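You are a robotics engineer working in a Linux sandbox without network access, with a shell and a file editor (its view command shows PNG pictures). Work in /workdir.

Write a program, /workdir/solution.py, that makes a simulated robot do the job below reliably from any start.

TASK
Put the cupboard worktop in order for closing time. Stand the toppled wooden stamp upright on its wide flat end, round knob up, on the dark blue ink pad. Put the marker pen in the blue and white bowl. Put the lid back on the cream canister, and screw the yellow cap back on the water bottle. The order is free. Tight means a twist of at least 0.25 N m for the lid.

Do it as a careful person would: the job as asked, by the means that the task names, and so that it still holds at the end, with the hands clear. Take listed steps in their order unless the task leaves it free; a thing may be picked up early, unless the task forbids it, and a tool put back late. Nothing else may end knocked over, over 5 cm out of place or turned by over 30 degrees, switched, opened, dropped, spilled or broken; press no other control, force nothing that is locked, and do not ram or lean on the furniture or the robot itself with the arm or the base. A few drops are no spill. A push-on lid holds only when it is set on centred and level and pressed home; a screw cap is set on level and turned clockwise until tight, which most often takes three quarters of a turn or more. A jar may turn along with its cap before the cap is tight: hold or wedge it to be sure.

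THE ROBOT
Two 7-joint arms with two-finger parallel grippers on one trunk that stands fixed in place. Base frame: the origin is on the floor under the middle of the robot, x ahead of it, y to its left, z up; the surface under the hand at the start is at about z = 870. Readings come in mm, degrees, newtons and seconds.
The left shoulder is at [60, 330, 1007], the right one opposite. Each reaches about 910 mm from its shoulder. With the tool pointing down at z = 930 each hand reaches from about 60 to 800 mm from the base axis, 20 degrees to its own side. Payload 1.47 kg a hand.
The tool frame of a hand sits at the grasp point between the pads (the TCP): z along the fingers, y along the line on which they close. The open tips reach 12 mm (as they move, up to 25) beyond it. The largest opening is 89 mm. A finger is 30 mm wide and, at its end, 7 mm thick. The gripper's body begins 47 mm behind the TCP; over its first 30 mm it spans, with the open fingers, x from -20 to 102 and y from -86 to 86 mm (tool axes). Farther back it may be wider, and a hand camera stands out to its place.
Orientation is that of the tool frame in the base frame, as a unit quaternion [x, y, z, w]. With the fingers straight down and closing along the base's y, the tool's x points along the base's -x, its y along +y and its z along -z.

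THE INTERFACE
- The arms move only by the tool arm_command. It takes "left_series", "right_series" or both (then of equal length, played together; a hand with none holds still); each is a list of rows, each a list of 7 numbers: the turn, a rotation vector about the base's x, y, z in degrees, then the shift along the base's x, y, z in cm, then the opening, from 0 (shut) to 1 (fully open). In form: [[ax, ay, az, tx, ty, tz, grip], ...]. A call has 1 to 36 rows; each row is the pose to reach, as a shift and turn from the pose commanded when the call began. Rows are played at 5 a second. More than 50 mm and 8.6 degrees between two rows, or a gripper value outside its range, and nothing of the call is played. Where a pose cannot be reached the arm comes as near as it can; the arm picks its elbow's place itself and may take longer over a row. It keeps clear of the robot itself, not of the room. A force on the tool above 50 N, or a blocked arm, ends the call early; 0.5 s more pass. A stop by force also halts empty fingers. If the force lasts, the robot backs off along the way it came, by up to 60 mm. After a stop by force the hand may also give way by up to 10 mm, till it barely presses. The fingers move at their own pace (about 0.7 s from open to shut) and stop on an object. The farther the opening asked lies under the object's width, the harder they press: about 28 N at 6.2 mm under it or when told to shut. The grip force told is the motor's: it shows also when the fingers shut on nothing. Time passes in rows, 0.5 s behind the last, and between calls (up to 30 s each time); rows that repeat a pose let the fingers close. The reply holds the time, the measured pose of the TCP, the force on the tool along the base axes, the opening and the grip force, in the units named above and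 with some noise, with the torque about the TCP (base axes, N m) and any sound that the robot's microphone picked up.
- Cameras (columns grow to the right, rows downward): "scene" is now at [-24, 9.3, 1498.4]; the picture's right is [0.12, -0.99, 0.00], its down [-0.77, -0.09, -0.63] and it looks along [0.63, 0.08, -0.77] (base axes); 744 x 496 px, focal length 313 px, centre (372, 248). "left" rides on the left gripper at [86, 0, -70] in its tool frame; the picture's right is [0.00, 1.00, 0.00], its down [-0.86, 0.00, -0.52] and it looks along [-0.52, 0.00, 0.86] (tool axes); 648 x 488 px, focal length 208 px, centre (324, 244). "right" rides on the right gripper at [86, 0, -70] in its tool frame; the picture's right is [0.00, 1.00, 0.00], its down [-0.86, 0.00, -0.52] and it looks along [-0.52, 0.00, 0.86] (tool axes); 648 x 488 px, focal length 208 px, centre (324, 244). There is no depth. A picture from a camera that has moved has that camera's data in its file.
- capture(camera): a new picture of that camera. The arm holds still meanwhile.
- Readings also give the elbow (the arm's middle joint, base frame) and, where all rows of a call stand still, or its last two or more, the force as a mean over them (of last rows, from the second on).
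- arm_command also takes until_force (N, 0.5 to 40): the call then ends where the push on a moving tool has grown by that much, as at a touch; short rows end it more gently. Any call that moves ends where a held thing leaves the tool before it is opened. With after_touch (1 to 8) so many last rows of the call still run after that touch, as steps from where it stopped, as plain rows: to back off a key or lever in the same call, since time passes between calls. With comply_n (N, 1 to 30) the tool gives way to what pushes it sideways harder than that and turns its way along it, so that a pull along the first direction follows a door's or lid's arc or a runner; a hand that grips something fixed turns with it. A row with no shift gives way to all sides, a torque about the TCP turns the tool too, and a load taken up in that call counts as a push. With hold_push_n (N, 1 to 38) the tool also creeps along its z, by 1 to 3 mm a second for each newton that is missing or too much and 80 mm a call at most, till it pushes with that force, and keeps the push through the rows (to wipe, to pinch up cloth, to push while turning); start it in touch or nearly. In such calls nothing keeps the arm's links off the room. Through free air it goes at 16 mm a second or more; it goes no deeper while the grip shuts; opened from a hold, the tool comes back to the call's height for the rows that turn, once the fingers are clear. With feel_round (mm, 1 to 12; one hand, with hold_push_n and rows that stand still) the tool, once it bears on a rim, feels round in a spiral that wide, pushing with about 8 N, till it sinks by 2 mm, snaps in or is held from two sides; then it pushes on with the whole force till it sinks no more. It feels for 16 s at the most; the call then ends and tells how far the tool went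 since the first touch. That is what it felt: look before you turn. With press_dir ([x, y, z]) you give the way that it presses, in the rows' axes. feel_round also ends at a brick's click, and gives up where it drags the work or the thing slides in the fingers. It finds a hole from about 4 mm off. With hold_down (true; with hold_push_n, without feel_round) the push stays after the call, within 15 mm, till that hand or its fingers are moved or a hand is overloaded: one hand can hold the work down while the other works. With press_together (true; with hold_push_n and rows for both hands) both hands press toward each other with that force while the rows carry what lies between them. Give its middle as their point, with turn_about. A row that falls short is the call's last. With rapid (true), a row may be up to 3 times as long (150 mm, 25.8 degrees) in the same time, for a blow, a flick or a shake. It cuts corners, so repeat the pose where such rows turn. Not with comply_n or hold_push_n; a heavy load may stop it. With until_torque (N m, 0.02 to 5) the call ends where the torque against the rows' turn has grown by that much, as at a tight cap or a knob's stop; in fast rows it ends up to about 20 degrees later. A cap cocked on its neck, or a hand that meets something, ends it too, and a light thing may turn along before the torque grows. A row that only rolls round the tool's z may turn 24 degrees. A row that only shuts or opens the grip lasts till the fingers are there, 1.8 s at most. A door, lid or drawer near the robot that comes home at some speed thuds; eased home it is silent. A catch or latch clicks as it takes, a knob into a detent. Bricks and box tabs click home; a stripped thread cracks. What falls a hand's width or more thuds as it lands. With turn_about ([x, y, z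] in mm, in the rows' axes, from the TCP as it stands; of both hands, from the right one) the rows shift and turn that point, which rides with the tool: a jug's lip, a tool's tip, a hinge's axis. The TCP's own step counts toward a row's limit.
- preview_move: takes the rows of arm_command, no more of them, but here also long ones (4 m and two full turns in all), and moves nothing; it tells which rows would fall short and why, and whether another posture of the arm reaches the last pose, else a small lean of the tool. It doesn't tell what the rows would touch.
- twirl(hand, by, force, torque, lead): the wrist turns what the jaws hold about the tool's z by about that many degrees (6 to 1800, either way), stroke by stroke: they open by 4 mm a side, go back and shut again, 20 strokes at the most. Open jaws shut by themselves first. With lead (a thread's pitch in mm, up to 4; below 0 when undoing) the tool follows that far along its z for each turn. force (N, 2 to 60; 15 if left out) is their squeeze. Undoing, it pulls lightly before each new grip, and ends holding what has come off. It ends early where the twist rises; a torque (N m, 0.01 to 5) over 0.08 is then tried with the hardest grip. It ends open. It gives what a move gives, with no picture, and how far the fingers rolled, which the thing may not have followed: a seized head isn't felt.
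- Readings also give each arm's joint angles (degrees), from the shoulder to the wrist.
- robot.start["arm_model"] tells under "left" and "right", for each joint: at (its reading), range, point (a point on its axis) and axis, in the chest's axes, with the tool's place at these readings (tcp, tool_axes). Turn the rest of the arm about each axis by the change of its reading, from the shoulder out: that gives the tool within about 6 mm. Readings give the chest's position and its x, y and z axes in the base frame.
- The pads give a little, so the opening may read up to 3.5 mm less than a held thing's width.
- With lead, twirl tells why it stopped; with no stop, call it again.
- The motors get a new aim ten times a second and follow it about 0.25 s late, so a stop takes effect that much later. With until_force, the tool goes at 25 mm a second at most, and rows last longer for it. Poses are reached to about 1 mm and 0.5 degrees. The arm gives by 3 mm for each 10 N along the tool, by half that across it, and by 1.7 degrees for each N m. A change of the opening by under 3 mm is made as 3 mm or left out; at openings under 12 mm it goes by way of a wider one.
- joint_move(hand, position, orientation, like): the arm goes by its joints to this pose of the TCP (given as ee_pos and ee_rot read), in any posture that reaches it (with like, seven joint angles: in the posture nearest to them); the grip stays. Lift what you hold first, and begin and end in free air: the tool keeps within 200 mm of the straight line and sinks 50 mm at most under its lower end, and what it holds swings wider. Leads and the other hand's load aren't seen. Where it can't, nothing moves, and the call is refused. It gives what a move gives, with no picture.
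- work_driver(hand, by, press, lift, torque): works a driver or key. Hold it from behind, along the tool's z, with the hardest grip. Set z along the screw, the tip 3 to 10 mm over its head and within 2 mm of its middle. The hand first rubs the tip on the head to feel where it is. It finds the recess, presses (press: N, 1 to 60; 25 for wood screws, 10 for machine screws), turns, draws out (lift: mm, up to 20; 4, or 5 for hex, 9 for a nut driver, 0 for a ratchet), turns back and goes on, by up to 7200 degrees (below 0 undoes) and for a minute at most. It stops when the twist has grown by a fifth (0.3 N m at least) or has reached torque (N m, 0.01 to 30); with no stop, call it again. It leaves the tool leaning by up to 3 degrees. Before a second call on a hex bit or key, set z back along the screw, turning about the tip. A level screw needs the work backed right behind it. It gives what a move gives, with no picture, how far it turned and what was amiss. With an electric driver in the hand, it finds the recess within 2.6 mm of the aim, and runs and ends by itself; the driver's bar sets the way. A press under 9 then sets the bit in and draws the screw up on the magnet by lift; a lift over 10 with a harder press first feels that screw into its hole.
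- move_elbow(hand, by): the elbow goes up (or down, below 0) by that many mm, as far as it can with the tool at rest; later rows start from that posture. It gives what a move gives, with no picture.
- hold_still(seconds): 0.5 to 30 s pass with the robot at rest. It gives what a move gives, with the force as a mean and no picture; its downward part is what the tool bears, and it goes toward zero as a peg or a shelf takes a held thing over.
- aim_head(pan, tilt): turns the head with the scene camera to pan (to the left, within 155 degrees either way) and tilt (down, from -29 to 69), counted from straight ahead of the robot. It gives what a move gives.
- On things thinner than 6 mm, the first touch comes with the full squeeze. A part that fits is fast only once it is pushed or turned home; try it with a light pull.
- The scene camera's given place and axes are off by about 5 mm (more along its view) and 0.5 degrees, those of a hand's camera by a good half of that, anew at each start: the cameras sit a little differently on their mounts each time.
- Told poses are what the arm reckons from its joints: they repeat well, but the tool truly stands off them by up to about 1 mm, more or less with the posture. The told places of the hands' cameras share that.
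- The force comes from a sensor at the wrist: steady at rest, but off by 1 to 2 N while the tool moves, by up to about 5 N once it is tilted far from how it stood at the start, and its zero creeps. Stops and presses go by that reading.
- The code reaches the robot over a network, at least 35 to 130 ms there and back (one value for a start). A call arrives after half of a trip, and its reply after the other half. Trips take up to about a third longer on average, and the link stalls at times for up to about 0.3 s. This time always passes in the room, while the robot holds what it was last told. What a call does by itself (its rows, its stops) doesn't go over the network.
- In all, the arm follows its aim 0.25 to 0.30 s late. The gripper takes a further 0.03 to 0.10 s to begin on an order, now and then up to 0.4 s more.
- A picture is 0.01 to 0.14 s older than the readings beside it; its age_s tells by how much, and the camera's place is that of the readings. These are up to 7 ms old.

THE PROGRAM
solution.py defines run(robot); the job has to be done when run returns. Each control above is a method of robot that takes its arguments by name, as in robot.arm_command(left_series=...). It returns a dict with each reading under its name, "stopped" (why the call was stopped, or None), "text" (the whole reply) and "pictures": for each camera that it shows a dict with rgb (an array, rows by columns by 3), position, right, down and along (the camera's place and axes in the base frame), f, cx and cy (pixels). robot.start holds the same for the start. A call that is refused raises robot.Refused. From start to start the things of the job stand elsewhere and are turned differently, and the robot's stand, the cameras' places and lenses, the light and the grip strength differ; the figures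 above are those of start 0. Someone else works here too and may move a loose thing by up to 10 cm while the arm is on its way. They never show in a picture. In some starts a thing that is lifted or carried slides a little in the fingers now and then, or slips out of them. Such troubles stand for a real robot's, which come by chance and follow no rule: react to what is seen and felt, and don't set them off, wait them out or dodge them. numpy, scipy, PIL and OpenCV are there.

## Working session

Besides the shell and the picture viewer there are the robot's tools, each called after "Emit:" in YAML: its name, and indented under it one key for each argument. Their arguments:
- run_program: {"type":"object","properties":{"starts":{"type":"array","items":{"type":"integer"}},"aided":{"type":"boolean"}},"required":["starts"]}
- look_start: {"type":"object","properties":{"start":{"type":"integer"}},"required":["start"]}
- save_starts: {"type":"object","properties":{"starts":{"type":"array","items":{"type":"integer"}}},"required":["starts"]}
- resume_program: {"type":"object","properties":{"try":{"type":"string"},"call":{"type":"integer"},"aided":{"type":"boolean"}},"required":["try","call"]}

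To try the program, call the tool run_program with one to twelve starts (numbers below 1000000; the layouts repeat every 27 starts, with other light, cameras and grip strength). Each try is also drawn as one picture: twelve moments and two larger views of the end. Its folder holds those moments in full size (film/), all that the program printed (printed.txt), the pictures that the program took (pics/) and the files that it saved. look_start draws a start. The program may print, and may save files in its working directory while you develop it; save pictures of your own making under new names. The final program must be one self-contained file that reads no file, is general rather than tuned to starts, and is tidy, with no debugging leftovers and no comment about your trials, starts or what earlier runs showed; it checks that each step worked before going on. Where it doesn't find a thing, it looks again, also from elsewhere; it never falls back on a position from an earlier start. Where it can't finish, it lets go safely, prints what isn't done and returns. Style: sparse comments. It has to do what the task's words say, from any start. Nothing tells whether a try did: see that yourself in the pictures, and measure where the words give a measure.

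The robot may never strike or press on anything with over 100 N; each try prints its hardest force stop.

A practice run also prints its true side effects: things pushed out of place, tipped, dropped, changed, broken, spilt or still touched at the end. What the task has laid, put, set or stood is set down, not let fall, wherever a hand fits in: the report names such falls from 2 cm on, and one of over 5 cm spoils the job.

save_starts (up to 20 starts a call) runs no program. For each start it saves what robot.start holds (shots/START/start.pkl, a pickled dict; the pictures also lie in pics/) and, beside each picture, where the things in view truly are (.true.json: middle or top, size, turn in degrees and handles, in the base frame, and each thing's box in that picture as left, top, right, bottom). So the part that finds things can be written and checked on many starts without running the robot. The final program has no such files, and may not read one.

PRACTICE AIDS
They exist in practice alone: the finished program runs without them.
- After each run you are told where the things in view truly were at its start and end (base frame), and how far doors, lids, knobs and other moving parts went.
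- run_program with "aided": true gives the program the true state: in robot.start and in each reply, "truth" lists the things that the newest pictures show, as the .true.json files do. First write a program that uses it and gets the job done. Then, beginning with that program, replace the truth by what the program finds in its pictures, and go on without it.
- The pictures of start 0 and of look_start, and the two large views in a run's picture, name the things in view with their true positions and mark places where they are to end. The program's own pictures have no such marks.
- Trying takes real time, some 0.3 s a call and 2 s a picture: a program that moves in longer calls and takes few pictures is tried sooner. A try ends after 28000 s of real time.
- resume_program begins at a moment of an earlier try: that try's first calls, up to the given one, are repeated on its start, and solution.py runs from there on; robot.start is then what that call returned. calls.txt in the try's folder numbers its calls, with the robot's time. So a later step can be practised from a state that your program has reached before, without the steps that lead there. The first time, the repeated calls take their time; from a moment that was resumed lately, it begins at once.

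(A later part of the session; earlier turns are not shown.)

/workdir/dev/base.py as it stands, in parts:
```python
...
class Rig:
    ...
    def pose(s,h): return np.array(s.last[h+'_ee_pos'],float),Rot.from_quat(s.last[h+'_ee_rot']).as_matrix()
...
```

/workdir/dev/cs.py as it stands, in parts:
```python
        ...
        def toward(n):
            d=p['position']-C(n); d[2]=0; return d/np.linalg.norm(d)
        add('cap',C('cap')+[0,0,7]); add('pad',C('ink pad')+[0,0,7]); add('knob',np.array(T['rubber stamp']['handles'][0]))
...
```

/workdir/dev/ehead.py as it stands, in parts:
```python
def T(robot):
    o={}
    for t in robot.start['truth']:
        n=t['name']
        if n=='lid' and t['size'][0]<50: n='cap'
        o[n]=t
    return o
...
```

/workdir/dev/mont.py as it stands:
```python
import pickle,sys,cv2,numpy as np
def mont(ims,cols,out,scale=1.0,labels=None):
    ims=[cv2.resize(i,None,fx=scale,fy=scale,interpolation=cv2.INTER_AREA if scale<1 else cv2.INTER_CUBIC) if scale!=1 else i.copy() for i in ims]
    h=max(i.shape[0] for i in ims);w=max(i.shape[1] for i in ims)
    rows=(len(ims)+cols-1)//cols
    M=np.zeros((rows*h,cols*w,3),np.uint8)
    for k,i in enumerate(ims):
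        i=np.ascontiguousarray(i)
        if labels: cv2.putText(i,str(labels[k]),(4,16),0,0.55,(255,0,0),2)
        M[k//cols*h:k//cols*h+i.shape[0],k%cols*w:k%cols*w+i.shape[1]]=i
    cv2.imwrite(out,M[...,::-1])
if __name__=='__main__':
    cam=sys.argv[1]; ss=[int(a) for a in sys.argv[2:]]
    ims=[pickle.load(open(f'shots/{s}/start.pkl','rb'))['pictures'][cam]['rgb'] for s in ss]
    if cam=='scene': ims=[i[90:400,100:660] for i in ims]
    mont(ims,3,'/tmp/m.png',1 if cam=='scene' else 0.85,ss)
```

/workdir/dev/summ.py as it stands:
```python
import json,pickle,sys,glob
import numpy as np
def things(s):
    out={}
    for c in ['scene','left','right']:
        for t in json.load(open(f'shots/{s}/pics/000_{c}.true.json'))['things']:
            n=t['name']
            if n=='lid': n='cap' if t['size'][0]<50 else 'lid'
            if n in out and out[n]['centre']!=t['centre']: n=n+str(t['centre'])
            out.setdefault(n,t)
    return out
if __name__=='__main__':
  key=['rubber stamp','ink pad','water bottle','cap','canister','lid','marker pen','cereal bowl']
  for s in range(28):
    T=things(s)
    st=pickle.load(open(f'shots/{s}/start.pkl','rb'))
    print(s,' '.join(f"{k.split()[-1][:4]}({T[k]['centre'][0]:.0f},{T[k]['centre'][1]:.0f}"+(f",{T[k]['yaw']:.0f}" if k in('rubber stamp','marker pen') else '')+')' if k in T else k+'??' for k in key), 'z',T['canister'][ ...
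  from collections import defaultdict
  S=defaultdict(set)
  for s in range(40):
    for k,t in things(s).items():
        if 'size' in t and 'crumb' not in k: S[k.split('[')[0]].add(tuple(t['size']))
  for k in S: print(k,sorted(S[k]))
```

View /tmp/m.png

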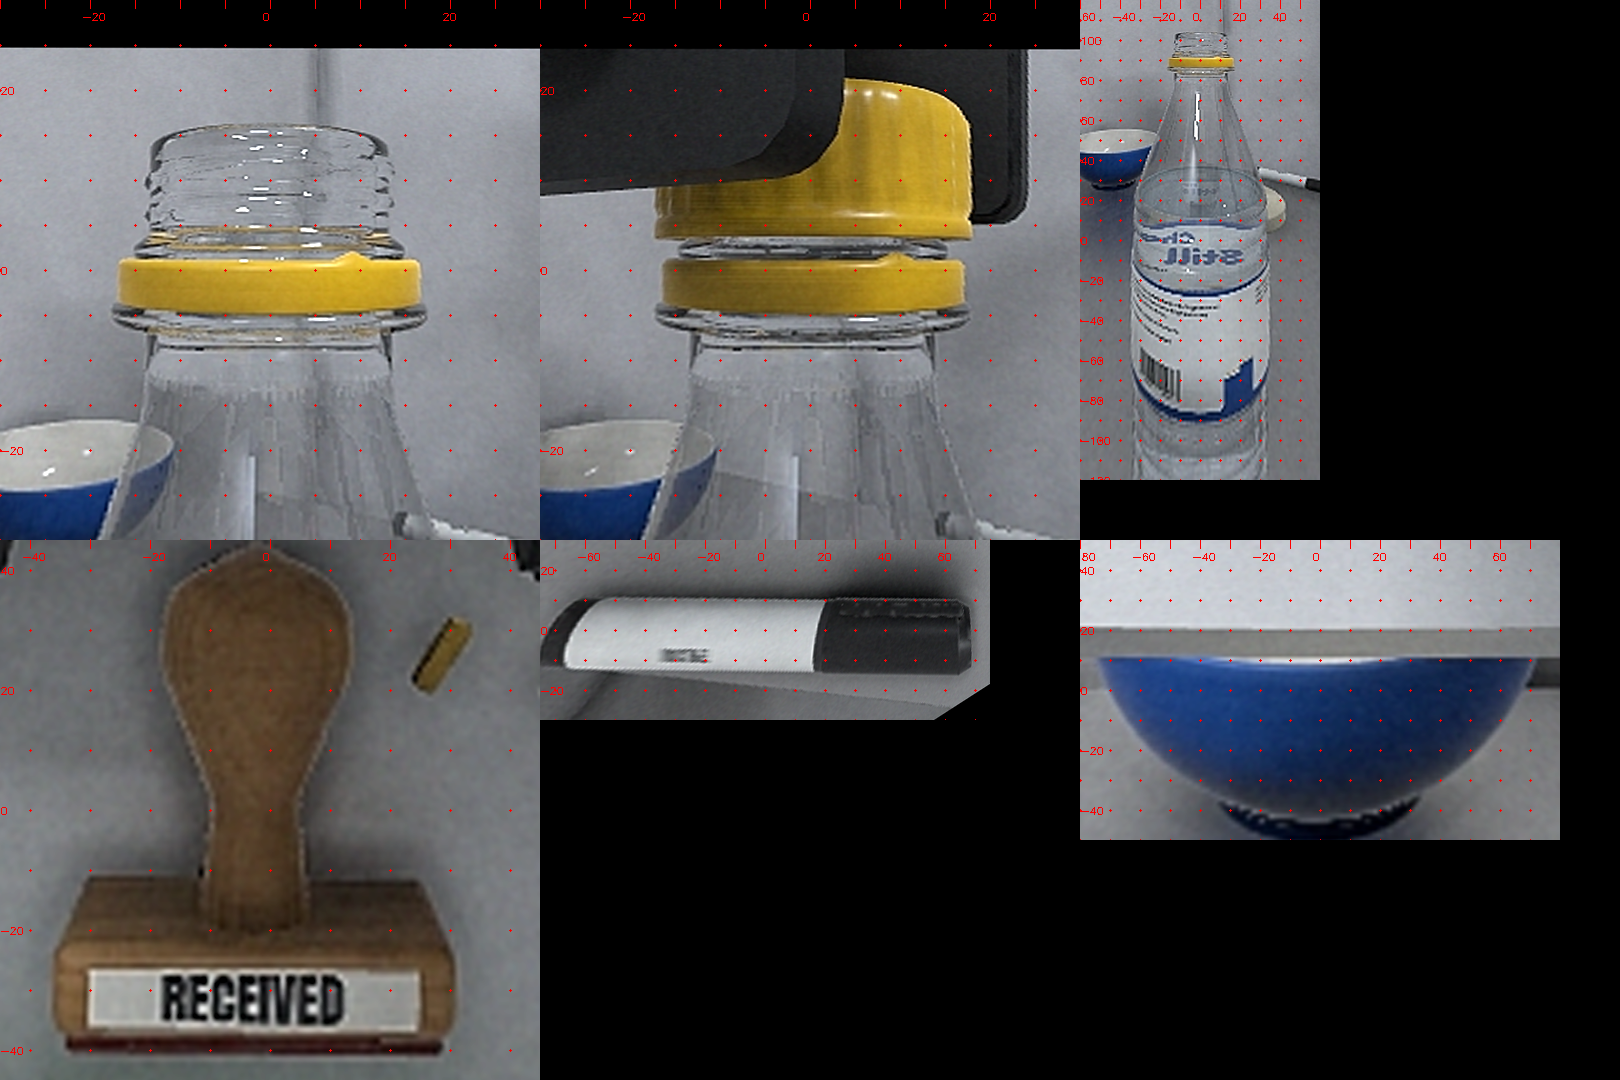

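```bash
cd /workdir; mkdir -p src; cat > src/10_head.py <<'E'
"""Tidy the worktop: cap on the bottle, lid on the canister, pen in the bowl, stamp on the pad.

Lengths are in mm and angles in degrees, in the base frame unless named otherwise.
"""
from collections import namedtuple
from itertools import product

import cv2
import numpy as np
from scipy.optimize import least_squares
from scipy.spatial.transform import Rotation

HANDS = ("left", "right")
OTHER = {"left": "right", "right": "left"}
SIDE = {"left": 1.0, "right": -1.0}
TOP = 870.0
SPAN = 88.9
EX, EY, EZ = np.eye(3)
DOWN = np.diag([-1.0, 1.0, -1.0])


class Trouble(Exception):
    """A step did not work as it should."""


# ---------------------------------------------------------------- geometry

def spin(vector):
    return Rotation.from_rotvec(vector, degrees=True).as_matrix()


def turn_between(a, b):
    return Rotation.from_matrix(b @ np.swapaxes(a, -1, -2)).as_rotvec(degrees=True)


def heading(angle):
    return np.array([np.cos(np.radians(angle)), np.sin(np.radians(angle)), 0.0])


def bearing(vector):
    return np.degrees(np.arctan2(vector[1], vector[0]))


def wrap(angle):
    return (angle + 180.0) % 360.0 - 180.0


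def ramp(x, low, high):
    return np.clip((x - low) / (high - low), 0.0, 1.0)


def apart(a, b):
    return float(np.hypot(a[0] - b[0], a[1] - b[1]))


def at_height(p, z):
    return np.array([p[0], p[1], z], float)


class Pose(namedtuple("Pose", "p R")):
    def __call__(self, points):
        return np.asarray(points, float) @ self.R.T + self.p

    def __matmul__(self, other):
        return Pose(self(other.p), self.R @ other.R)

    def inverse(self):
        return Pose(-self.p @ self.R, self.R.T)

    def shifted(self, by):
        return Pose(self.p + by, self.R)

    def at_height(self, z):
        return Pose(at_height(self.p, z), self.R)

    @property
    def lean(self):
        return np.degrees(np.arccos(np.clip(self.R[2, 2], -1.0, 1.0)))


def tip_depth(opening):
    """How far the fingertips reach beyond the TCP at this opening."""
    return np.sqrt(55.0 ** 2 - (opening / 2 - 9.0) ** 2) - 30.0


def lathe(profile, n=48):
    angles = np.arange(n) * 360.0 / n
    return np.array([heading(a) * r + EZ * z for r, z in profile for a in angles])


def lattice(xs, ys, zs):
    return np.array(list(product(xs, ys, zs)), float)


def outward(points):
    flat = points * [1, 1, 0]
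    return flat / np.linalg.norm(flat, axis=1, keepdims=True)


E
cat > src/20_things.py <<'E'
# ---------------------------------------------------------------- the things

# A cue is a set of points that show a colour (or lack it, with sign -1); an outline is a convex
# part whose edge is looked for. A rest is a way in which the thing can lie on a flat top.
Cue = namedtuple("Cue", "colour points sign normals", defaults=(1, None))
Outline = namedtuple("Outline", "colour points sign", defaults=(1,))
Kind = namedtuple("Kind", "cues outlines symmetry rests solids")

STANDING = Pose(np.zeros(3), np.eye(3))
CAP_R, CAP_H = 16.0, 13.3
BOTTLE_R, BOTTLE_H, RING_H = 32.0, 213.0, 198.5
CANISTER_R, CANISTER_H = 53.0, 135.0
LID_R, LID_H, LID_CROWN, LID_SEAT = 56.0, 44.0, 25.0, 122.0
PAD_H = 13.0
PEN_R, PEN_HALF = 9.0, 67.5
BOWL_R, BOWL_H = 75.0, 68.0
BOWL_INSIDE = np.array([(0, 11), (28, 12), (42, 20), (55, 32), (65, 47), (72, 68)], float)
KNOB = np.array([0.0, 0.0, 61.0])


def disc(radius, z):
    return np.vstack([lathe([(radius, z)], 14), lathe([(radius / 2, z)], 6)])


def wall(colour, profile, sink=0.0):
    points = lathe(profile, 20)
    return Cue(colour, points, 1, outward(points) - EZ * sink)


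def along_x(points):
    return points[:, [2, 0, 1]]


KINDS = {
    "cap": Kind(
        [Cue("yellow", disc(11, 12)), Cue("yellow", lathe([(25, 7)], 16), -1)],
        [Outline("yellow", lathe([(CAP_R, 0), (CAP_R, 12.3), (15, CAP_H)]))],
        0, [STANDING], [("post", CAP_R, 0, CAP_H)]),
    "bottle": Kind(
        [Cue("ring", lathe([(15.3, RING_H)], 20)), Cue("ring", lathe([(27, RING_H)], 16), -1)],
        [Outline("ring", lathe([(16, RING_H - 2.3), (16, RING_H + 2.3)]))],
        0, [STANDING], [("post", BOTTLE_R, 0, 150), ("post", 25, 150, 175), ("post", 17, 175, 218)]),
    "canister": Kind(
        [Cue("inside", disc(44, CANISTER_H)), Cue("inside", lathe([(61, CANISTER_H)], 20), -1)],
        [Outline("inside", lathe([(51.5, CANISTER_H)]))],
        0, [STANDING], [("post", CANISTER_R, 0, CANISTER_H)]),
    "lid": Kind(
        [Cue("cream", lathe([(46, 20), (34, 22)], 12)), Cue("wood", disc(5, 39))],
        [Outline("cream", lathe([(LID_R, 0), (LID_R, 14), (54.5, 18), (50, 21)])),
         Outline("wood", lathe([(8, 35), (10.3, 39), (8, 43)], 24))],
        0, [STANDING], [("post", LID_R, 0, LID_CROWN), ("post", 11, LID_CROWN, LID_H)]),
    "pad": Kind(
        [Cue("navy", lattice((-43, -22, 0, 22, 43), (-28, -10, 10, 28), [PAD_H])),
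         Cue("navy", np.vstack([lattice((-40, -20, 0, 20, 40), (-44, 44), [8]),
                                lattice((-59, 59), (-26, -9, 9, 26), [8])]), -1)],
        [Outline("navy", lattice((-49.5, 49.5), (-34.5, 34.5), (0, 12)))],
        180, [STANDING], [("box", (-50, -35, 0), (50, 35, PAD_H))]),
    "bowl": Kind(
        [wall("blue", [(68, 48), (73, 60)], 0.3), Cue("blue", disc(62, BOWL_H), -1),
         Cue("pale", disc(55, BOWL_H))],
        [Outline("blue", lathe([(44, 17), (58, 30), (68, 46), (BOWL_R, BOWL_H - 1)])),
         Outline("blue", lathe([(BOWL_R - 0.5, BOWL_H - 1)]), -1)],
        0, [STANDING], [("shell", BOWL_INSIDE)]),
    "pen": Kind(
        [Cue("dark", lattice((23, 33, 43, 53, 62), (-4, 4), [0])),
         Cue("light", lattice((-54, -42, -30, -18, -6, 8), (-3, 3), [2])),
         Cue("dark", np.vstack([lattice((25, 42, 60), (-19, 19), [0]), [[80, 0, 0]]]), -1),
         Cue("light", lattice((-50, -25, 0), (-16, 16), [0]), -1)],
        [Outline("dark", along_x(lathe([(9.3, 18), (9.3, 66)], 12))),
         Outline("light", along_x(lathe([(8.7, -62), (8.7, 17)], 12)))],
        360, [Pose(EZ * PEN_R, np.eye(3))], [("box", (-PEN_HALF, -9, -9), (PEN_HALF, 9, 9))]),
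    "stamp": Kind(
        [Cue("wood", np.vstack([lattice((-9, 0, 9), [0], (55, 66)), lattice([0], [0], (28, 40))])),
         Cue("wood", lattice((-27, 27), (-10, 0, 10), (8, 16))),
         Cue("wood", np.vstack([lattice((-24, 24), [0], (48, 62, 76)), lattice((-12, 12), [0], [90]),
                                lattice((-40, 40), [0], (5, 15))]), -1)],
        [Outline("wood", lattice((-30.5, 30.5), (-15.5, 15.5), (1, 17.5))),
         Outline("wood", lathe([(7.7, 38), (12, 49), (15, 57), (15.5, 63), (14, 69), (9.5, 74), (1, 78)], 16))],
        360, [Pose(EZ * 16, spin(EX * 90)), STANDING, Pose(EZ * 31, spin(EY * 104))],
        [("box", (-31, -16, 0), (31, 16, 18)), ("box", (-15, -15, 18), (15, 15, 78))]),
    "spray": Kind(
        [Cue("green", lattice((-36, -18, 0, 18, 36), [0], (30, 50, 70))),
         Cue("green", lattice((-62, 62), [0], (30, 60)), -1),
         Cue("pale", lattice((-15, 0, 15), [0], (135, 155)))],
        [], 180, [STANDING],
        [("box", (-52, -32, 0), (52, 32, 150)), ("box", (-66, -24, 150), (66, 24, 272))]),
    "roll": Kind(
        [Cue("wrapper", lattice((-80, -55, -28, 0, 28, 55, 80), (-14, 0, 14), [28])),
         Cue("green", lattice((-60, -30, 0, 30, 60), (-20, 0, 20), [28])),
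         Cue("wrapper", np.vstack([lattice((-60, 0, 60), (-44, 44), [28]), lattice((-110, 110), [0], [28])]), -1)],
        [], 180, [STANDING], [("box", (-97, -28, 0), (97, 28, 56))]),
}


E
cat > src/30_vision.py <<'E'
# ---------------------------------------------------------------- vision

def colour_layers(rgb):
    """Soft masks of the colours that matter, balanced on the grey top and walls."""
    image = cv2.GaussianBlur(np.asarray(rgb, np.float32), (0, 0), 0.7)
    grey = image[::4, ::4].reshape(-1, 3) + 1.0
    grey = grey[(grey.mean(1) > 45) & (grey.mean(1) < 220)]
    tint = np.log(grey / grey.mean(1, keepdims=True))
    cast = np.median(tint, 0)
    for width in (0.06, 0.03, 0.02):
        near = np.abs(tint - cast).max(1) < width
        cast = np.median(tint[near], 0) if near.any() else cast
    image = image / (np.exp(cast) * np.median(grey.mean(1))).astype(np.float32)
    log = np.log(image + 0.06)
    red, blue, shine = log[..., 0] - log[..., 1], log[..., 2] - log[..., 1], image.mean(2)
    small = cv2.resize(np.clip(shine * 100, 0, 255).astype(np.uint8), None, fx=0.25, fy=0.25)
    around = cv2.resize(cv2.medianBlur(small, 21), shine.shape[::-1]).astype(np.float32) / 100
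    contrast = shine / (around + 0.01)
    plain = ramp(np.hypot(red, blue), 0.22, 0.12)
    green = ramp(red, -0.15, -0.35) * ramp(blue, -0.1, -0.3)
    warm = ramp(red, -0.08, 0.0)
    dark = ramp(contrast, 0.7, 0.42) * plain
    return {
        "yellow": ramp(blue, -0.3, -0.85) * warm * ramp(-blue - 2.2 * red, -0.05, 0.15),
        "ring": ramp(blue, -0.13, -0.5) * warm * ramp(-blue - 2.0 * red, -0.03, 0.05),
        "wood": ramp(red, 0.07, 0.17) * ramp(blue, -0.1, -0.24) * ramp(2.6 * red + blue, 0.0, 0.1),
        "navy": ramp(blue, 0.13, 0.3) * ramp(red, -0.4, -0.25),
        "blue": ramp(blue, 0.15, 0.35) * ramp(red, -0.12, -0.32),
        "cream": ramp(blue, -0.04, -0.095) * ramp(blue, -0.27, -0.19) * ramp(shine, 0.3, 0.45),
        "inside": np.maximum(ramp(blue, -0.15, -0.26) * ramp(red, 0.04, 0.1) * ramp(shine, 0.95, 0.7),
                             ramp(shine, 0.25, 0.15)),
        "pale": ramp(shine, 0.5, 0.9) * plain,
        "light": ramp(contrast, 0.95, 1.25) * plain,
        "wrapper": np.maximum(green, dark),
        "green": green,
        "dark": dark,
    }


def sample(image, uv, border=0.0):
    flat = np.nan_to_num(uv.reshape(-1, 2), nan=-9.0).clip(-9, 9999).astype(np.float32) - 0.5
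    count = len(flat)
    grid = np.resize(flat, (-(-count // 1000), 1000, 2))
    values = cv2.remap(image, grid, None, cv2.INTER_LINEAR, borderValue=border)
    return values.ravel()[:count].reshape(uv.shape[:-1])


class View:
    """A picture with its camera; `mount` corrects the camera's told place (shift, turn)."""

    def __init__(self, camera, picture, mount, own_parts=()):
        self.camera, self.mount, self.focal = camera, mount, picture["f"]
        self.centre = np.array([picture["cx"], picture["cy"]])
        axes = np.array([picture["right"], picture["down"], picture["along"]], float).T
        self.told = Pose(np.array(picture["position"], float), Rotation.from_matrix(axes).as_matrix())
        self.layers = colour_layers(picture["rgb"])
        hidden = np.zeros(picture["rgb"].shape[:2], np.uint8)
        for part in own_parts:
            uv = self.pixels(part)
            uv = uv[np.isfinite(uv[:, 0])].clip(-3000, 3000)
            if len(uv) > 2:
                cv2.fillConvexPoly(hidden, cv2.convexHull(uv.astype(np.int32)), 1)
        self.free = 1.0 - cv2.dilate(hidden, np.ones((9, 9), np.uint8)).astype(np.float32)

    def eye(self, mount=None):
        mount = self.mount if mount is None else mount
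        return self.told @ Pose(mount[:3], spin(mount[3:]))

    def pixels(self, points, mount=None):
        eye = self.eye(mount)
        local = (points - eye.p) @ eye.R
        depth = np.where(local[..., 2:] > 5, local[..., 2:], np.nan)
        return self.centre + self.focal * local[..., :2] / depth


def support(cues, places, turns, views):
    """How well each view bears out each pose, from 0 to 1; NaN where it does not show the place."""
    table = np.ones((len(views), len(places)))
    for cue in cues:
        points = places[:, None] + cue.points @ np.swapaxes(turns, 1, 2)
        for row, view in zip(table, views):
            uv = view.pixels(points)
            wanted = np.ones(points.shape[:2])
            if cue.normals is not None:
                ray = view.eye().p - points
                facing = np.sum(ray * (cue.normals @ np.swapaxes(turns, 1, 2)), 2)
                wanted = (facing > 0.1 * np.linalg.norm(ray, axis=2)) * 1.0
            weight = wanted * sample(view.free, uv)
            share = np.sum(weight * sample(view.layers[cue.colour], uv), 1) / (weight.sum(1) + 1e-6)
            share = share if cue.sign > 0 else (1.0 - share) ** 2
            row *= np.where(weight.sum(1) > 0.5 * wanted.sum(1) + 0.5, share, np.nan)
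    return table


def agreement(table):
    seen = np.isfinite(table)
    return np.nansum(np.sqrt(table), 0) / (0.5 + 0.5 * np.maximum(seen.sum(0), 1)), seen.sum(0)


def score(name, pose, views):
    value, seen = agreement(support(KINDS[name].cues, pose.p[None], pose.R[None], views))
    return float(value[0] * (0.5 + 0.5 / max(seen[0], 1))), int(seen[0])


def search(name, views, area, floor, rests=None):
    """The best pose of a thing that rests at height `floor` within area (x0, x1, y0, y1)."""
    kind = KINDS[name]
    step = 4.0 if kind.symmetry == 0 else 7.0
    grid = lattice(np.arange(area[0], area[1], step), np.arange(area[2], area[3], step), [floor])
    yaws = np.arange(0, max(kind.symmetry, 1), 15.0)
    found = []
    for rest in rests or kind.rests:
        first = kind.cues[0]
        anchor = rest(first.points.mean(0))
        spots = grid + EZ * anchor[2]
        if kind.symmetry == 0:
            hint = support([first._replace(points=first.points[::2], normals=None)],
                           grid + rest.p, rest.R[None], views)
        else:
            blot = Cue(first.colour, lathe([(5, 0)], 5))
            hint = support([blot], spots, np.eye(3)[None], views)
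        hint = agreement(hint)[0]
        order = np.argsort(-hint)[:6000 if kind.symmetry == 0 else 1500]
        spots = spots[order[hint[order] > 0.15]]
        if not len(spots):
            continue

        def rate(spots, yaws):
            turns = spin(yaws[:, None] * EZ)
            places = spots + turns @ (rest.p - anchor)
            return agreement(support(kind.cues, places, turns @ rest.R, views))[0], places, turns @ rest.R

        tried, angles = np.repeat(spots, len(yaws), 0), np.tile(yaws, len(spots))
        values = rate(tried, angles)[0]
        for _ in range(4):
            best = np.argmax(values)
            spot, yaw = tried[best], angles[best]
            for size in (3.0, 1.5):
                steps = lattice(*[np.arange(-2, 3) * size] * 2, np.arange(-2, 3) * size * 1.5 * bool(kind.symmetry))
                fine, places, turns = rate(spot + steps * [1, 1, 0], yaw + steps[:, 2])
                k = np.argmax(fine)
                spot, yaw = spot + steps[k] * [1, 1, 0], yaw + steps[k, 2]
            found.append((fine[k], Pose(places[k], turns[k])))
            values[np.linalg.norm(tried - tried[best], axis=1) < 20] = -1
    return max(found, key=lambda item: item[0])[1] if found else None


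def edges(outline, pose, view, reach):
    """Model points on the outline, their image normals, and where the picture has that edge."""
    uv = view.pixels(pose(outline.points))
    if not np.isfinite(uv).all():
        return None
    ring = cv2.convexHull(uv.astype(np.float32), returnPoints=False).ravel()
    ring = np.append(ring, ring[0])
    run = np.r_[0, np.cumsum(np.linalg.norm(np.diff(uv[ring], axis=0), axis=1))]
    count = int(np.clip(run[-1] / 3, 8, 60))
    marks = (np.arange(count) + 0.5) * run[-1] / count
    side = np.searchsorted(run, marks) - 1
    part = ((marks - run[side]) / np.diff(run)[side])[:, None]
    points = outline.points[ring[side]] * (1 - part) + outline.points[ring[side + 1]] * part
    tangent = uv[ring[side + 1]] - uv[ring[side]]
    normal = tangent[:, ::-1] * [1, -1] / np.linalg.norm(tangent, axis=1, keepdims=True)
    spot = view.pixels(pose(points))
    normal *= np.sign(np.sum(normal * (spot - uv.mean(0)), 1, keepdims=True))
    reach = np.clip(reach * view.focal / np.linalg.norm(pose.p - view.told.p), 2.0, 25.0)
    offsets = np.arange(-reach - 1.5, reach + 1.6, 0.25)
    line = spot[:, None] + offsets[:, None] * normal[:, None]
    profile = sample(view.layers[outline.colour], line) * outline.sign
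    clear = sample(view.free, line)
    drop = (profile[:, :-12] - profile[:, 12:]) * (np.minimum(clear[:, :-12], clear[:, 12:]) > 0.99)
    middle = offsets[6:-6]
    best = np.argmax(drop * (1 - 0.4 * (middle / reach) ** 2), 1)
    rows = np.arange(count)
    slope = np.maximum(-np.diff(profile, axis=1), 0)[rows[:, None], best[:, None] + np.arange(12)]
    offset = offsets[best] + 0.25 * (slope @ (np.arange(12) + 0.5)) / (slope.sum(1) + 1e-9)
    good = drop[rows, best] > 0.4
    level = np.sum(normal * spot, 1) + offset
    return points[good], normal[good], level[good], np.sum(sample(view.free, spot) > 0.99)


def fit(poses, views, slack=(50, 50, 0, 0, 0, 30), cameras=(), reaches=(8, 4, 2)):
    """Fits the things' outlines to the edges seen, and with them the mounts of the named cameras.

    slack says how far each part of a pose (shift, turn) may be off. Returns the poses and, for
    each, the share of its outline that was found in place.
    """
    names = list(poses)
    slack = np.array(slack, float)
    free = [np.flatnonzero(slack * [1, 1, 1, 1, 1, bool(KINDS[n].symmetry)]) for n in names]
    cuts = np.cumsum([len(f) for f in free] + [6] * len(cameras))
    mounts = [next(v.mount for v in views if v.camera == c) for c in cameras]
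    spread = np.concatenate([slack[f] for f in free] + [[3, 3, 3, 0.4, 0.4, 0.4]] * len(cameras))
    x = np.concatenate([np.zeros(len(f)) for f in free] + mounts)

    def unpack(x):
        pieces, moved = np.split(x, cuts[:-1]), {}
        for name, index, piece in zip(names, free, pieces):
            change = np.zeros(6)
            change[index] = piece
            moved[name] = Pose(poses[name].p + change[:3], spin(change[3:]) @ poses[name].R)
        return moved, dict(zip(cameras, pieces[len(names):]))

    def misses(x):
        moved, mount = unpack(x)
        return [np.sum(normal * view.pixels(moved[name](points), mount.get(view.camera)), 1) - level
                for name, view, (points, normal, level, _) in seen]

    def cost(x):
        miss = np.nan_to_num(np.concatenate(misses(x)))
        return np.r_[miss / np.sqrt(1 + np.abs(miss) / soft), x / spread]

    for reach in reaches:
        moved, soft = unpack(x)[0], reach / 8
        seen = [(n, v, edges(o, moved[n], v, reach)) for n in names for v in views for o in KINDS[n].outlines]
        seen = [item for item in seen if item[2] is not None]
        if not seen:
            return poses, dict.fromkeys(names, 0.0)
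        x = least_squares(cost, x, x_scale=np.minimum(spread, 3), diff_step=None, max_nfev=12).x
        for mount, new in zip(mounts, unpack(x)[1].values()):
            mount[:] = new
    hits, total = dict.fromkeys(names, 0), dict.fromkeys(names, 1)
    for (name, _, found), miss in zip(seen, misses(x)):
        hits[name] += np.sum(np.abs(miss) < 1.2)
        total[name] += found[3]
    return unpack(x)[0], {n: hits[n] / total[n] for n in names}


E
cat > src/35_parts.py <<'E'
def gripper_parts(opening):
    """Convex parts of a gripper in its tool frame, as its own camera sees them."""
    half, tip = opening / 2, tip_depth(opening)
    parts = [lattice((-30, 27), (-52, 52), (-48, -66))]
    for s in (-1, 1):
        pad = lattice((-15, 15), (s * half, s * (half + 8)), [tip])
        heel = lattice((-15, 15), (s * half, s * (half + 16)), [tip - 40])
        joint = lattice((-15, 15), (s * (half + 2), s * (half + 40)), [tip - 58])
        root = lattice((-15, 15), (s * 10, s * (half / 2 + 66)), [-80])
        parts += [np.vstack(pair) for pair in ((pad, heel), (heel, joint), (joint, root))]
    return parts


E
cat > dev/vt.py <<'E'
import sys,pickle,time,glob
sys.path.insert(0,'/workdir/dev')
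from summ import things
from mont import mont
for f in sorted(glob.glob('/workdir/src/[1-4]*.py')): exec(compile(open(f).read(),f,'exec'))
np.set_printoptions(precision=1,suppress=True,linewidth=170)
NM={'cap':'cap','bottle':'water bottle','canister':'canister','lid':'lid','pad':'ink pad','bowl':'cereal bowl','pen':'marker pen','stamp':'rubber stamp','spray':'spray bottle','roll':'roll of bin bags'}
CEN={'stamp':[0,0,39]}
def mkview(cam,pic,read,mount=None):
    parts=[]
    if cam!='scene':
        tool=Pose(np.array(read[cam+'_ee_pos']),Rotation.from_quat(read[cam+'_ee_rot']).as_matrix())
        parts=[tool(p) for p in gripper_parts(read[cam+'_opening'])]
    v=View(cam,pic,np.zeros(6) if mount is None else mount,parts); v.rgb=pic['rgb']; return v
def overlay(v,poses,s=1,crop=None):
    im=v.rgb.copy(); im[v.free<.5,0]=np.minimum(255,im[v.free<.5,0].astype(int)+50)
    im=cv2.resize(im,None,fx=s,fy=s,interpolation=cv2.INTER_CUBIC)
    for n,p in poses.items():
        if p is None: continue
        for pts in [o.points for o in KINDS[n].outlines] or [KINDS[n].cues[0].points]:
            uv=v.pixels(p(pts))
            if np.isfinite(uv).all(): cv2.polylines(im,[cv2.convexHull(((uv*s-.5)*16).astype(np.int32))],True,(255,0,255),1,cv2.LINE_AA,4)
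    if crop is not None:
        c=(v.pixels(crop[0])*s).astype(int); r=crop[1]*s; im=np.pad(im,((r,r),(r,r),(0,0)))[c[1]:c[1]+2*r,c[0]:c[0]+2*r]
    return im
if __name__=='__main__':
    names=sys.argv[1].split(',') if sys.argv[1]!='all' else list(KINDS)
    ss=[int(a) for a in sys.argv[2:]] or range(40); res={n:[] for n in names}; tt={n:0 for n in names}; ims=[]
    for s in ss:
        st=pickle.load(open(f'/workdir/shots/{s}/start.pkl','rb')); T=things(s)
        V=[mkview(c,p,st) for c,p in st['pictures'].items()]; P={}
        for n in names:
            t0=time.time(); p=search(n,V,(190,880,-520,460),TOP); tt[n]+=time.time()-t0; P[n]=p
            if p is None: print(s,n,'none'); continue
            sc=score(n,p,V)[0]; q=0
            if KINDS[n].outlines: pp,q=fit({n:p},V); p=pp[n]; q=q[n]; P[n]=p
            if NM[n] in T:
                e=apart(p(CEN.get(n,[0,0,0])),T[NM[n]]['centre']); ye=wrap(bearing(p.R[:,0])-T[NM[n]]['yaw']) if KINDS[n].symmetry else 0
                ye=(ye+90)%180-90
                if e>12 or abs(ye)>12: print(s,n,'err',round(e),round(ye),p.p,T[NM[n]]['centre'],round(sc,2),support(KINDS[n].cues,p.p[None],p.R[None],V).T*100)
                res[n].append([e,abs(ye),sc*100,q*100])
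            else: res[n].append([0,0,sc*100,q*100]); print(s,n,'(no truth)',p.p,round(sc,2)) if sc<.4 else 0
        ims+=[overlay(v,P) for v in V]
    for n in names: r=np.array(res[n]); print(n.ljust(9),'t %.2f'%(tt[n]/len(ss)),'err,yaw,score,q: min',r.min(0),'med',np.median(r,0),'max',r.max(0))
    mont(ims[:6],3,'/tmp/m.png',0.85)
E
python3 dev/vt.py all 0 1 2 3 4 5 6 7
```

```text
1 bottle err 332 0 [308.1 282.4 870. ] [599.0, 122.0, 976.0] 0.46 [[10.4  nan 30.3]]
2 spray err 217 28 [408.5 194.  870. ] [587.0, 71.0, 1005.0] 0.75 [[48.9  nan 63.2]]
3 bottle err 302 0 [ 366.4 -341.4  870. ] [653.0, -247.0, 976.0] 0.56 [[28.5 25.   nan]]
3 spray err 318 19 [523.5 218.  870. ] [720.0, -32.0, 1005.0] 0.67 [[31.9 48.3 57.4]]
4 spray err 283 30 [471.5 271.  870. ] [712.0, 121.0, 1005.0] 0.63 [[72.4  7.2 61.4]]
5 bottle err 289 0 [399.6 328.9 870. ] [520.0, 66.0, 976.0] 0.46 [[31.6  nan 10.8]]
5 spray err 201 -30 [471.5 269.5 870. ] [670.0, 235.0, 1005.0] 0.6 [[47.6 16.7 48.9]]
6 bottle err 278 0 [ 288.8 -134.6  870. ] [546.0, -30.0, 976.0] 0.49 [[35.3 17.9 18.4]]
7 bottle err 418 0 [ 351.2 -218.6  870. ] [609.0, 110.0, 976.0] 0.48 [[10.4 34.3  nan]]
7 roll err 14 0 [484.  269.5 870. ] [494.0, 280.0, 896.0] 0.75 [[58.4 47.2 61.7]]
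cap       t 0.12 err,yaw,score,q: min [ 0.6  0.  87.5 46.3] med [ 3.   0.  96.4 51. ] max [ 5.   0.  99.6 80. ]
bottle    t 0.14 err,yaw,score,q: min [ 1.8  0.  45.5 14.3] med [283.4   0.   49.8  25.9] max [417.6   0.   64.8  59.2]
canister  t 0.14 err,yaw,score,q: min [ 1.2  0.  70.8 27.9] med [ 2.6  0.  91.3 41.4] max [ 4.9  0.  98.7 63.6]
lid       t 0.16 err,yaw,score,q: min [ 0.   0.  67.  50.8] med [ 1.6  0.  94.1 66.9] max [ 6.1  0.  99.1 88. ]
pad       t 0.06 err,yaw,score,q: min [ 1.   0.1 91.4 32.6] med [ 1.5  0.3 97.6 60.9] max [ 4.7  0.6 99.9 80.6]
bowl      t 0.25 err,yaw,score,q: min [ 2.9  0.  43.4  7. ] med [ 5.6  0.  72.2 15.2] max [11.7  0.  85.  23.3]
pen       t 0.27 err,yaw,score,q: min [ 1.   0.1 46.4 30.6] med [ 3.7  0.7 86.9 63.8] max [ 8.3  1.9 94.6 81. ]
stamp     t 0.42 err,yaw,score,q: min [ 0.9  0.3 73.3 29.9] med [ 2.5  0.7 78.7 37.2] max [ 7.2  1.8 85.9 52.9]
spray     t 0.06 err,yaw,score,q: min [ 0.   0.  59.9  0. ] med [103.6  12.8  69.    0. ] max [318.   30.   78.1   0. ]
roll      t 0.18 err,yaw,score,q: min [ 0.  0. 63.  0.] med [ 6.3  0.  71.3  0. ] max [14.5  2.2 75.7  0. ]
```

```bash
cd /workdir; cat > dev/rect.py <<'E'
from vt import *
def rect(v,o,ex,ey,w,h,s,layer=None,step=20):
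    xs=(np.arange(int(w*s))/s-w/2);ys=(h/2-np.arange(int(h*s))/s)
    P=np.array(o)+xs[None,:,None]*np.array(ex)+ys[:,None,None]*np.array(ey)
    uv=np.nan_to_num(v.pixels(P)).astype(np.float32)
    src=v.rgb if layer is None else np.dstack([v.layers[l] for l in layer])*255/1.3
    im=cv2.remap(src,uv[...,0]-.5,uv[...,1]-.5,cv2.INTER_LINEAR); im=np.clip(im*1.3,0,255).astype(np.uint8)
    for y in range(-h//2//step*step,h//2,step): cv2.putText(im,str(y),(0,int((h/2-y)*s)+4),0,.3,(255,0,0))
    return im
E
cat > /tmp/a.py <<'E'
import sys; sys.path.insert(0,'/workdir/dev')
from rect import *
ims=[]
for s in (3,5,14):
    st=pickle.load(open(f'/workdir/shots/{s}/start.pkl','rb')); T=things(s)
    V=[mkview(c,p,st) for c,p in st['pictures'].items()]
    for n in ('water bottle','spray bottle'):
      for v in V:
        c=np.array(T[n]['centre']); d=heading(bearing(c-v.told.p)-90) if n[0]=='w' else -EY
        ims+=[rect(v,at_height(c,1010),d,EZ,110,300,1.1),rect(v,at_height(c,1010),d,EZ,110,300,1.1,('ring','green','light'))]
mont(ims,12,'/tmp/m.png')
E
python3 /tmp/a.py
```

```text
(no output)
```

View /tmp/m.png

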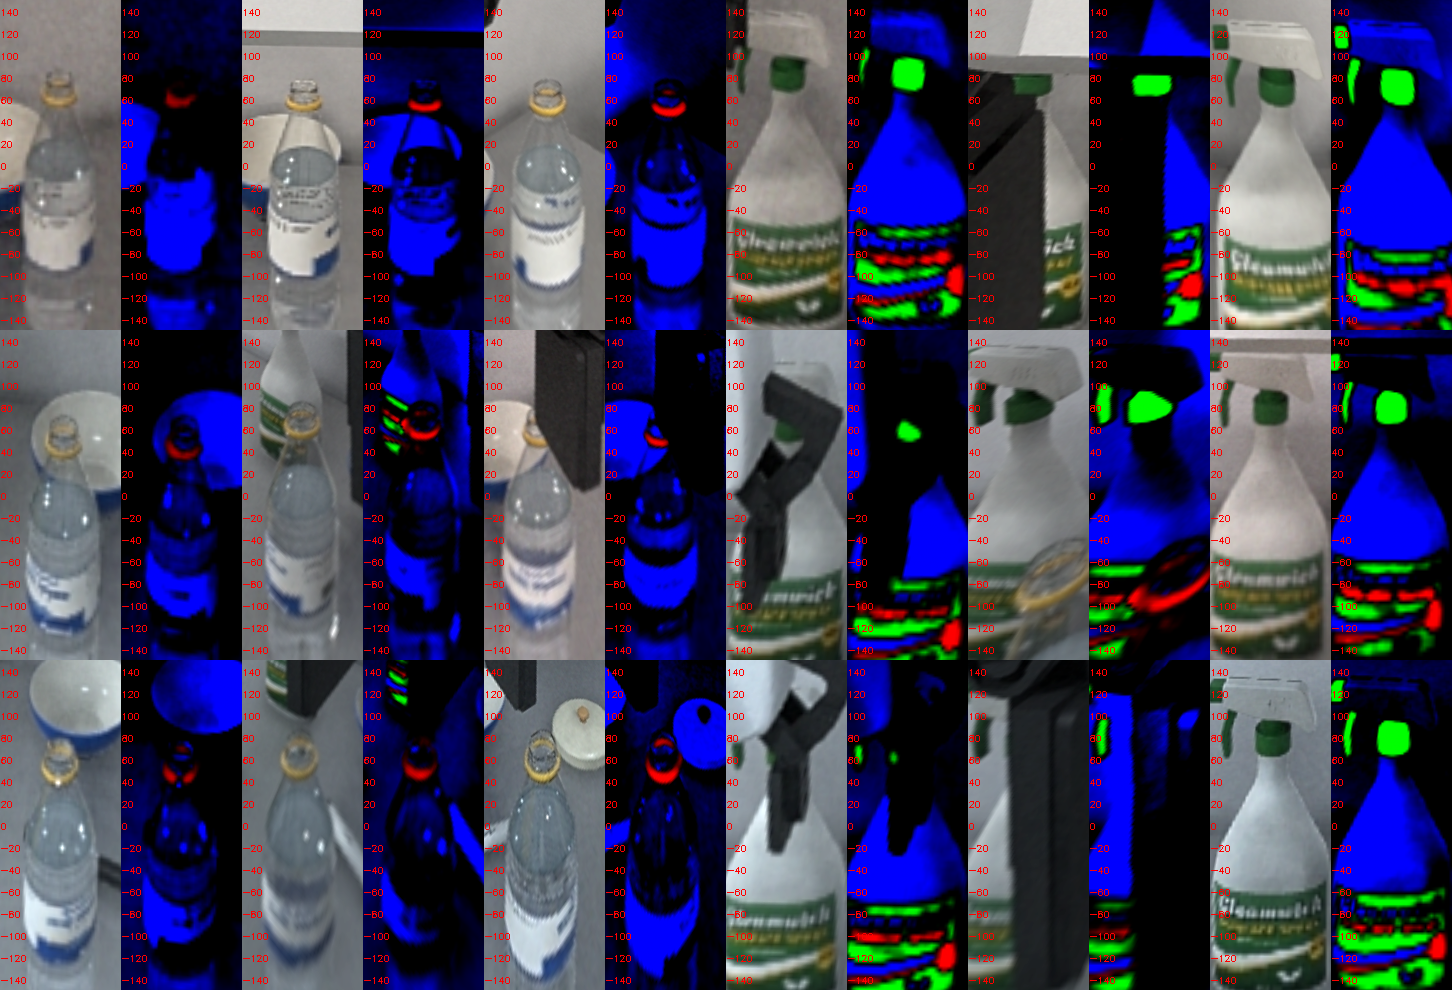

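```bash
cd /workdir; python3 - <<'E'
import re
s=open('src/20_things.py').read()
s=s.replace('''        [Cue("ring", lathe([(15.3, RING_H)], 20)), Cue("ring", lathe([(27, RING_H)], 16), -1)],''',
'''        [wall("trace", [(15, RING_H)], -0.3), Cue("warm", lathe([(29, RING_H)], 16), -1),
         Cue("water", lathe([(12, 112), (12, 126), (10, 140)], 5)),
         Cue("warm", lathe([(14, 70), (14, 105)], 5), -1)],''')
s=s.replace('''        [Cue("green", lattice((-36, -18, 0, 18, 36), [0], (30, 50, 70))),
         Cue("green", lattice((-62, 62), [0], (30, 60)), -1),
         Cue("pale", lattice((-15, 0, 15), [0], (135, 155)))],''',
'''        [Cue("green", lattice((-5, 5), [0], (216, 226))),
         Cue("leafy", lattice((-36, -18, 0, 18, 36), [0], (20, 42, 64))),
         Cue("leafy", lattice((-72, 72), [0], (30, 60)), -1),
         Cue("pale", lattice((-15, 0, 15), [0], (125, 145, 165)))],''')
open('src/20_things.py','w').write(s)
s=open('src/30_vision.py').read()
s=s.replace('''    return {
        "yellow"''','''    ring = ramp(blue, -0.11, -0.42) * warm * ramp(-blue - 2.0 * red, -0.03, 0.05)
    return {
        "yellow"''')
s=s.replace('''        "ring": ramp(blue, -0.13, -0.5) * warm * ramp(-blue - 2.0 * red, -0.03, 0.05),
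''','''        "ring": ring,
        "trace": cv2.blur(cv2.dilate(ring, np.ones((3, 3))), (3, 3)),
        "warm": ramp(blue, -0.16, -0.3),
        "water": 0.15 + 0.85 * ramp(blue - red, 0.02, 0.09) * ramp(blue, 0.3, 0.2) * ramp(blue, -0.06, -0.02),
        "leafy": cv2.dilate(green, np.ones((5, 5))),
''')
open('src/30_vision.py','w').write(s)
E
python3 dev/vt.py all | grep -v "no truth"
```

```text
0 spray err 20 -4 [570. 113. 870.] [588.0, 121.0, 1005.0] 0.85 [[73.1 70.4 74.8]]
2 spray err 8 -15 [582.  65. 870.] [587.0, 71.0, 1005.0] 0.55 [[ 0.  74.3 61.7]]
3 spray err 2 15 [718.  -31.5 870. ] [720.0, -32.0, 1005.0] 0.8 [[70.7  nan 58.3]]
5 spray err 15 11 [656.5 229.  870. ] [670.0, 235.0, 1005.0] 0.47 [[ 2.4 26.9 54.5]]
7 roll err 14 0 [484.  269.5 870. ] [494.0, 280.0, 896.0] 0.75 [[58.4 47.2 61.7]]
8 spray err 17 15 [660.5 110.  870. ] [674.0, 121.0, 1005.0] 0.65 [[17.9  nan 77.7]]
10 spray err 21 8 [649.  71. 870.] [670.0, 71.0, 1005.0] 0.69 [[21.5  nan 85.3]]
14 pen err 240 11 [521.6 254.4 879. ] [538.0, 15.0, 879.0] 0.48 [[22.5  7.1 20.4]]
14 spray err 41 -80 [653.5 250.  870. ] [670.0, 213.0, 1005.0] 0.59 [[28.7  nan 42.1]]
16 spray err 8 -15 [662.  191.5 870. ] [670.0, 192.0, 1005.0] 0.66 [[38.4 43.8 50.5]]
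17 pen err 14 -1 [543.7 -96.5 879. ] [531.0, -102.0, 879.0] 0.89 [[41.1 80.8 84.5]]
17 spray err 24 -6 [646.5  47.  870. ] [670.0, 41.0, 1005.0] 0.46 [[ 0. nan 86.]]
18 spray err 25 13 [646.5 161.5 870. ] [670.0, 171.0, 1005.0] 0.82 [[82.4  nan 54.2]]
20 spray err 27 -20 [647. 179. 870.] [673.0, 171.0, 1005.0] 0.42 [[ 0.  44.9 33.7]]
22 spray err 25 -4 [645.  129.5 870. ] [670.0, 130.0, 1005.0] 0.67 [[19.   nan 83.3]]
23 spray err 18 54 [696.5 167.  870. ] [714.0, 171.0, 1005.0] 0.36 [[ 0.   nan 51.6]]
25 bottle err 24 0 [615.1  79.4 870. ] [591.0, 75.0, 976.0] 0.41 [[43.5  nan  2.2]]
25 spray err 28 -7 [692.5 153.5 870. ] [720.0, 153.0, 1005.0] 0.38 [[ 0.   nan 56.3]]
29 spray err 15 7 [573.5  65.  870. ] [587.0, 71.0, 1005.0] 0.96 [[99.2 85.3 90.3]]
30 pen err 13 0 [ 618.9 -122.2  879. ] [610.0, -132.0, 879.0] 0.72 [[45.8 76.5 26.7]]
30 spray err 11 20 [712.  -24.5 870. ] [720.0, -32.0, 1005.0] 0.84 [[91.   nan 52.4]]
32 bottle err 14 0 [534.1  66.2 870. ] [520.0, 66.0, 976.0] 0.87 [[75.3  nan  nan]]
32 spray err 11 47 [674.5 225.  870. ] [670.0, 235.0, 1005.0] 0.68 [[49.7  nan 43.5]]
35 stamp err 12 -2 [459.7 285.  886. ] [423.0, 264.0, 886.0] 0.65 [[86.2 53.1  7.9]]
37 spray err 6 15 [666.   66.5 870. ] [670.0, 71.0, 1005.0] 0.83 [[73.4  nan 65.9]]
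39 stamp err 15 68 [395.8 317.8 901. ] [419.0, 315.0, 886.0] 0.63 [[19.6 16.1 19.2]]
cap       t 0.11 err,yaw,score,q: min [ 0.6  0.  84.2 34.4] med [ 2.9  0.  94.6 50. ] max [ 6.7  0.  99.6 80. ]
bottle    t 0.19 err,yaw,score,q: min [ 1.1  0.  30.9  0. ] med [ 4.4  0.  69.5 32.7] max [24.5  0.  86.7 66.7]
canister  t 0.14 err,yaw,score,q: min [ 0.1  0.  64.3 13.7] med [ 3.   0.  87.  39.7] max [  8.1   0.  100.   67.3]
lid       t 0.16 err,yaw,score,q: min [ 0.   0.  67.  36.2] med [ 0.   0.  94.  67.6] max [ 8.4  0.  99.5 91.4]
pad       t 0.06 err,yaw,score,q: min [ 0.   0.  77.9 31.4] med [ 2.9  0.3 97.4 53.4] max [ 11.3   1.8 100.   81.3]
bowl      t 0.24 err,yaw,score,q: min [ 0.4  0.  43.4  7. ] med [ 5.6  0.  72.7 19.9] max [11.7  0.  89.4 29.8]
pen       t 0.26 err,yaw,score,q: min [ 1.   0.1 46.4 29.1] med [ 4.   0.7 87.5 56.5] max [240.   11.4  97.2  83.3]
stamp     t 0.39 err,yaw,score,q: min [ 0.4  0.1 56.6 26.8] med [ 3.3  1.3 78.3 37.1] max [14.8 67.5 85.9 52.9]
spray     t 0.06 err,yaw,score,q: min [0. 0. 0. 0.] med [ 1.   0.8 57.3  0. ] max [40.5 79.5 95.7  0. ]
roll      t 0.17 err,yaw,score,q: min [ 0.   0.  49.8  0. ] med [ 4.8  0.  68.4  0. ] max [14.5  2.2 77.9  0. ]
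```

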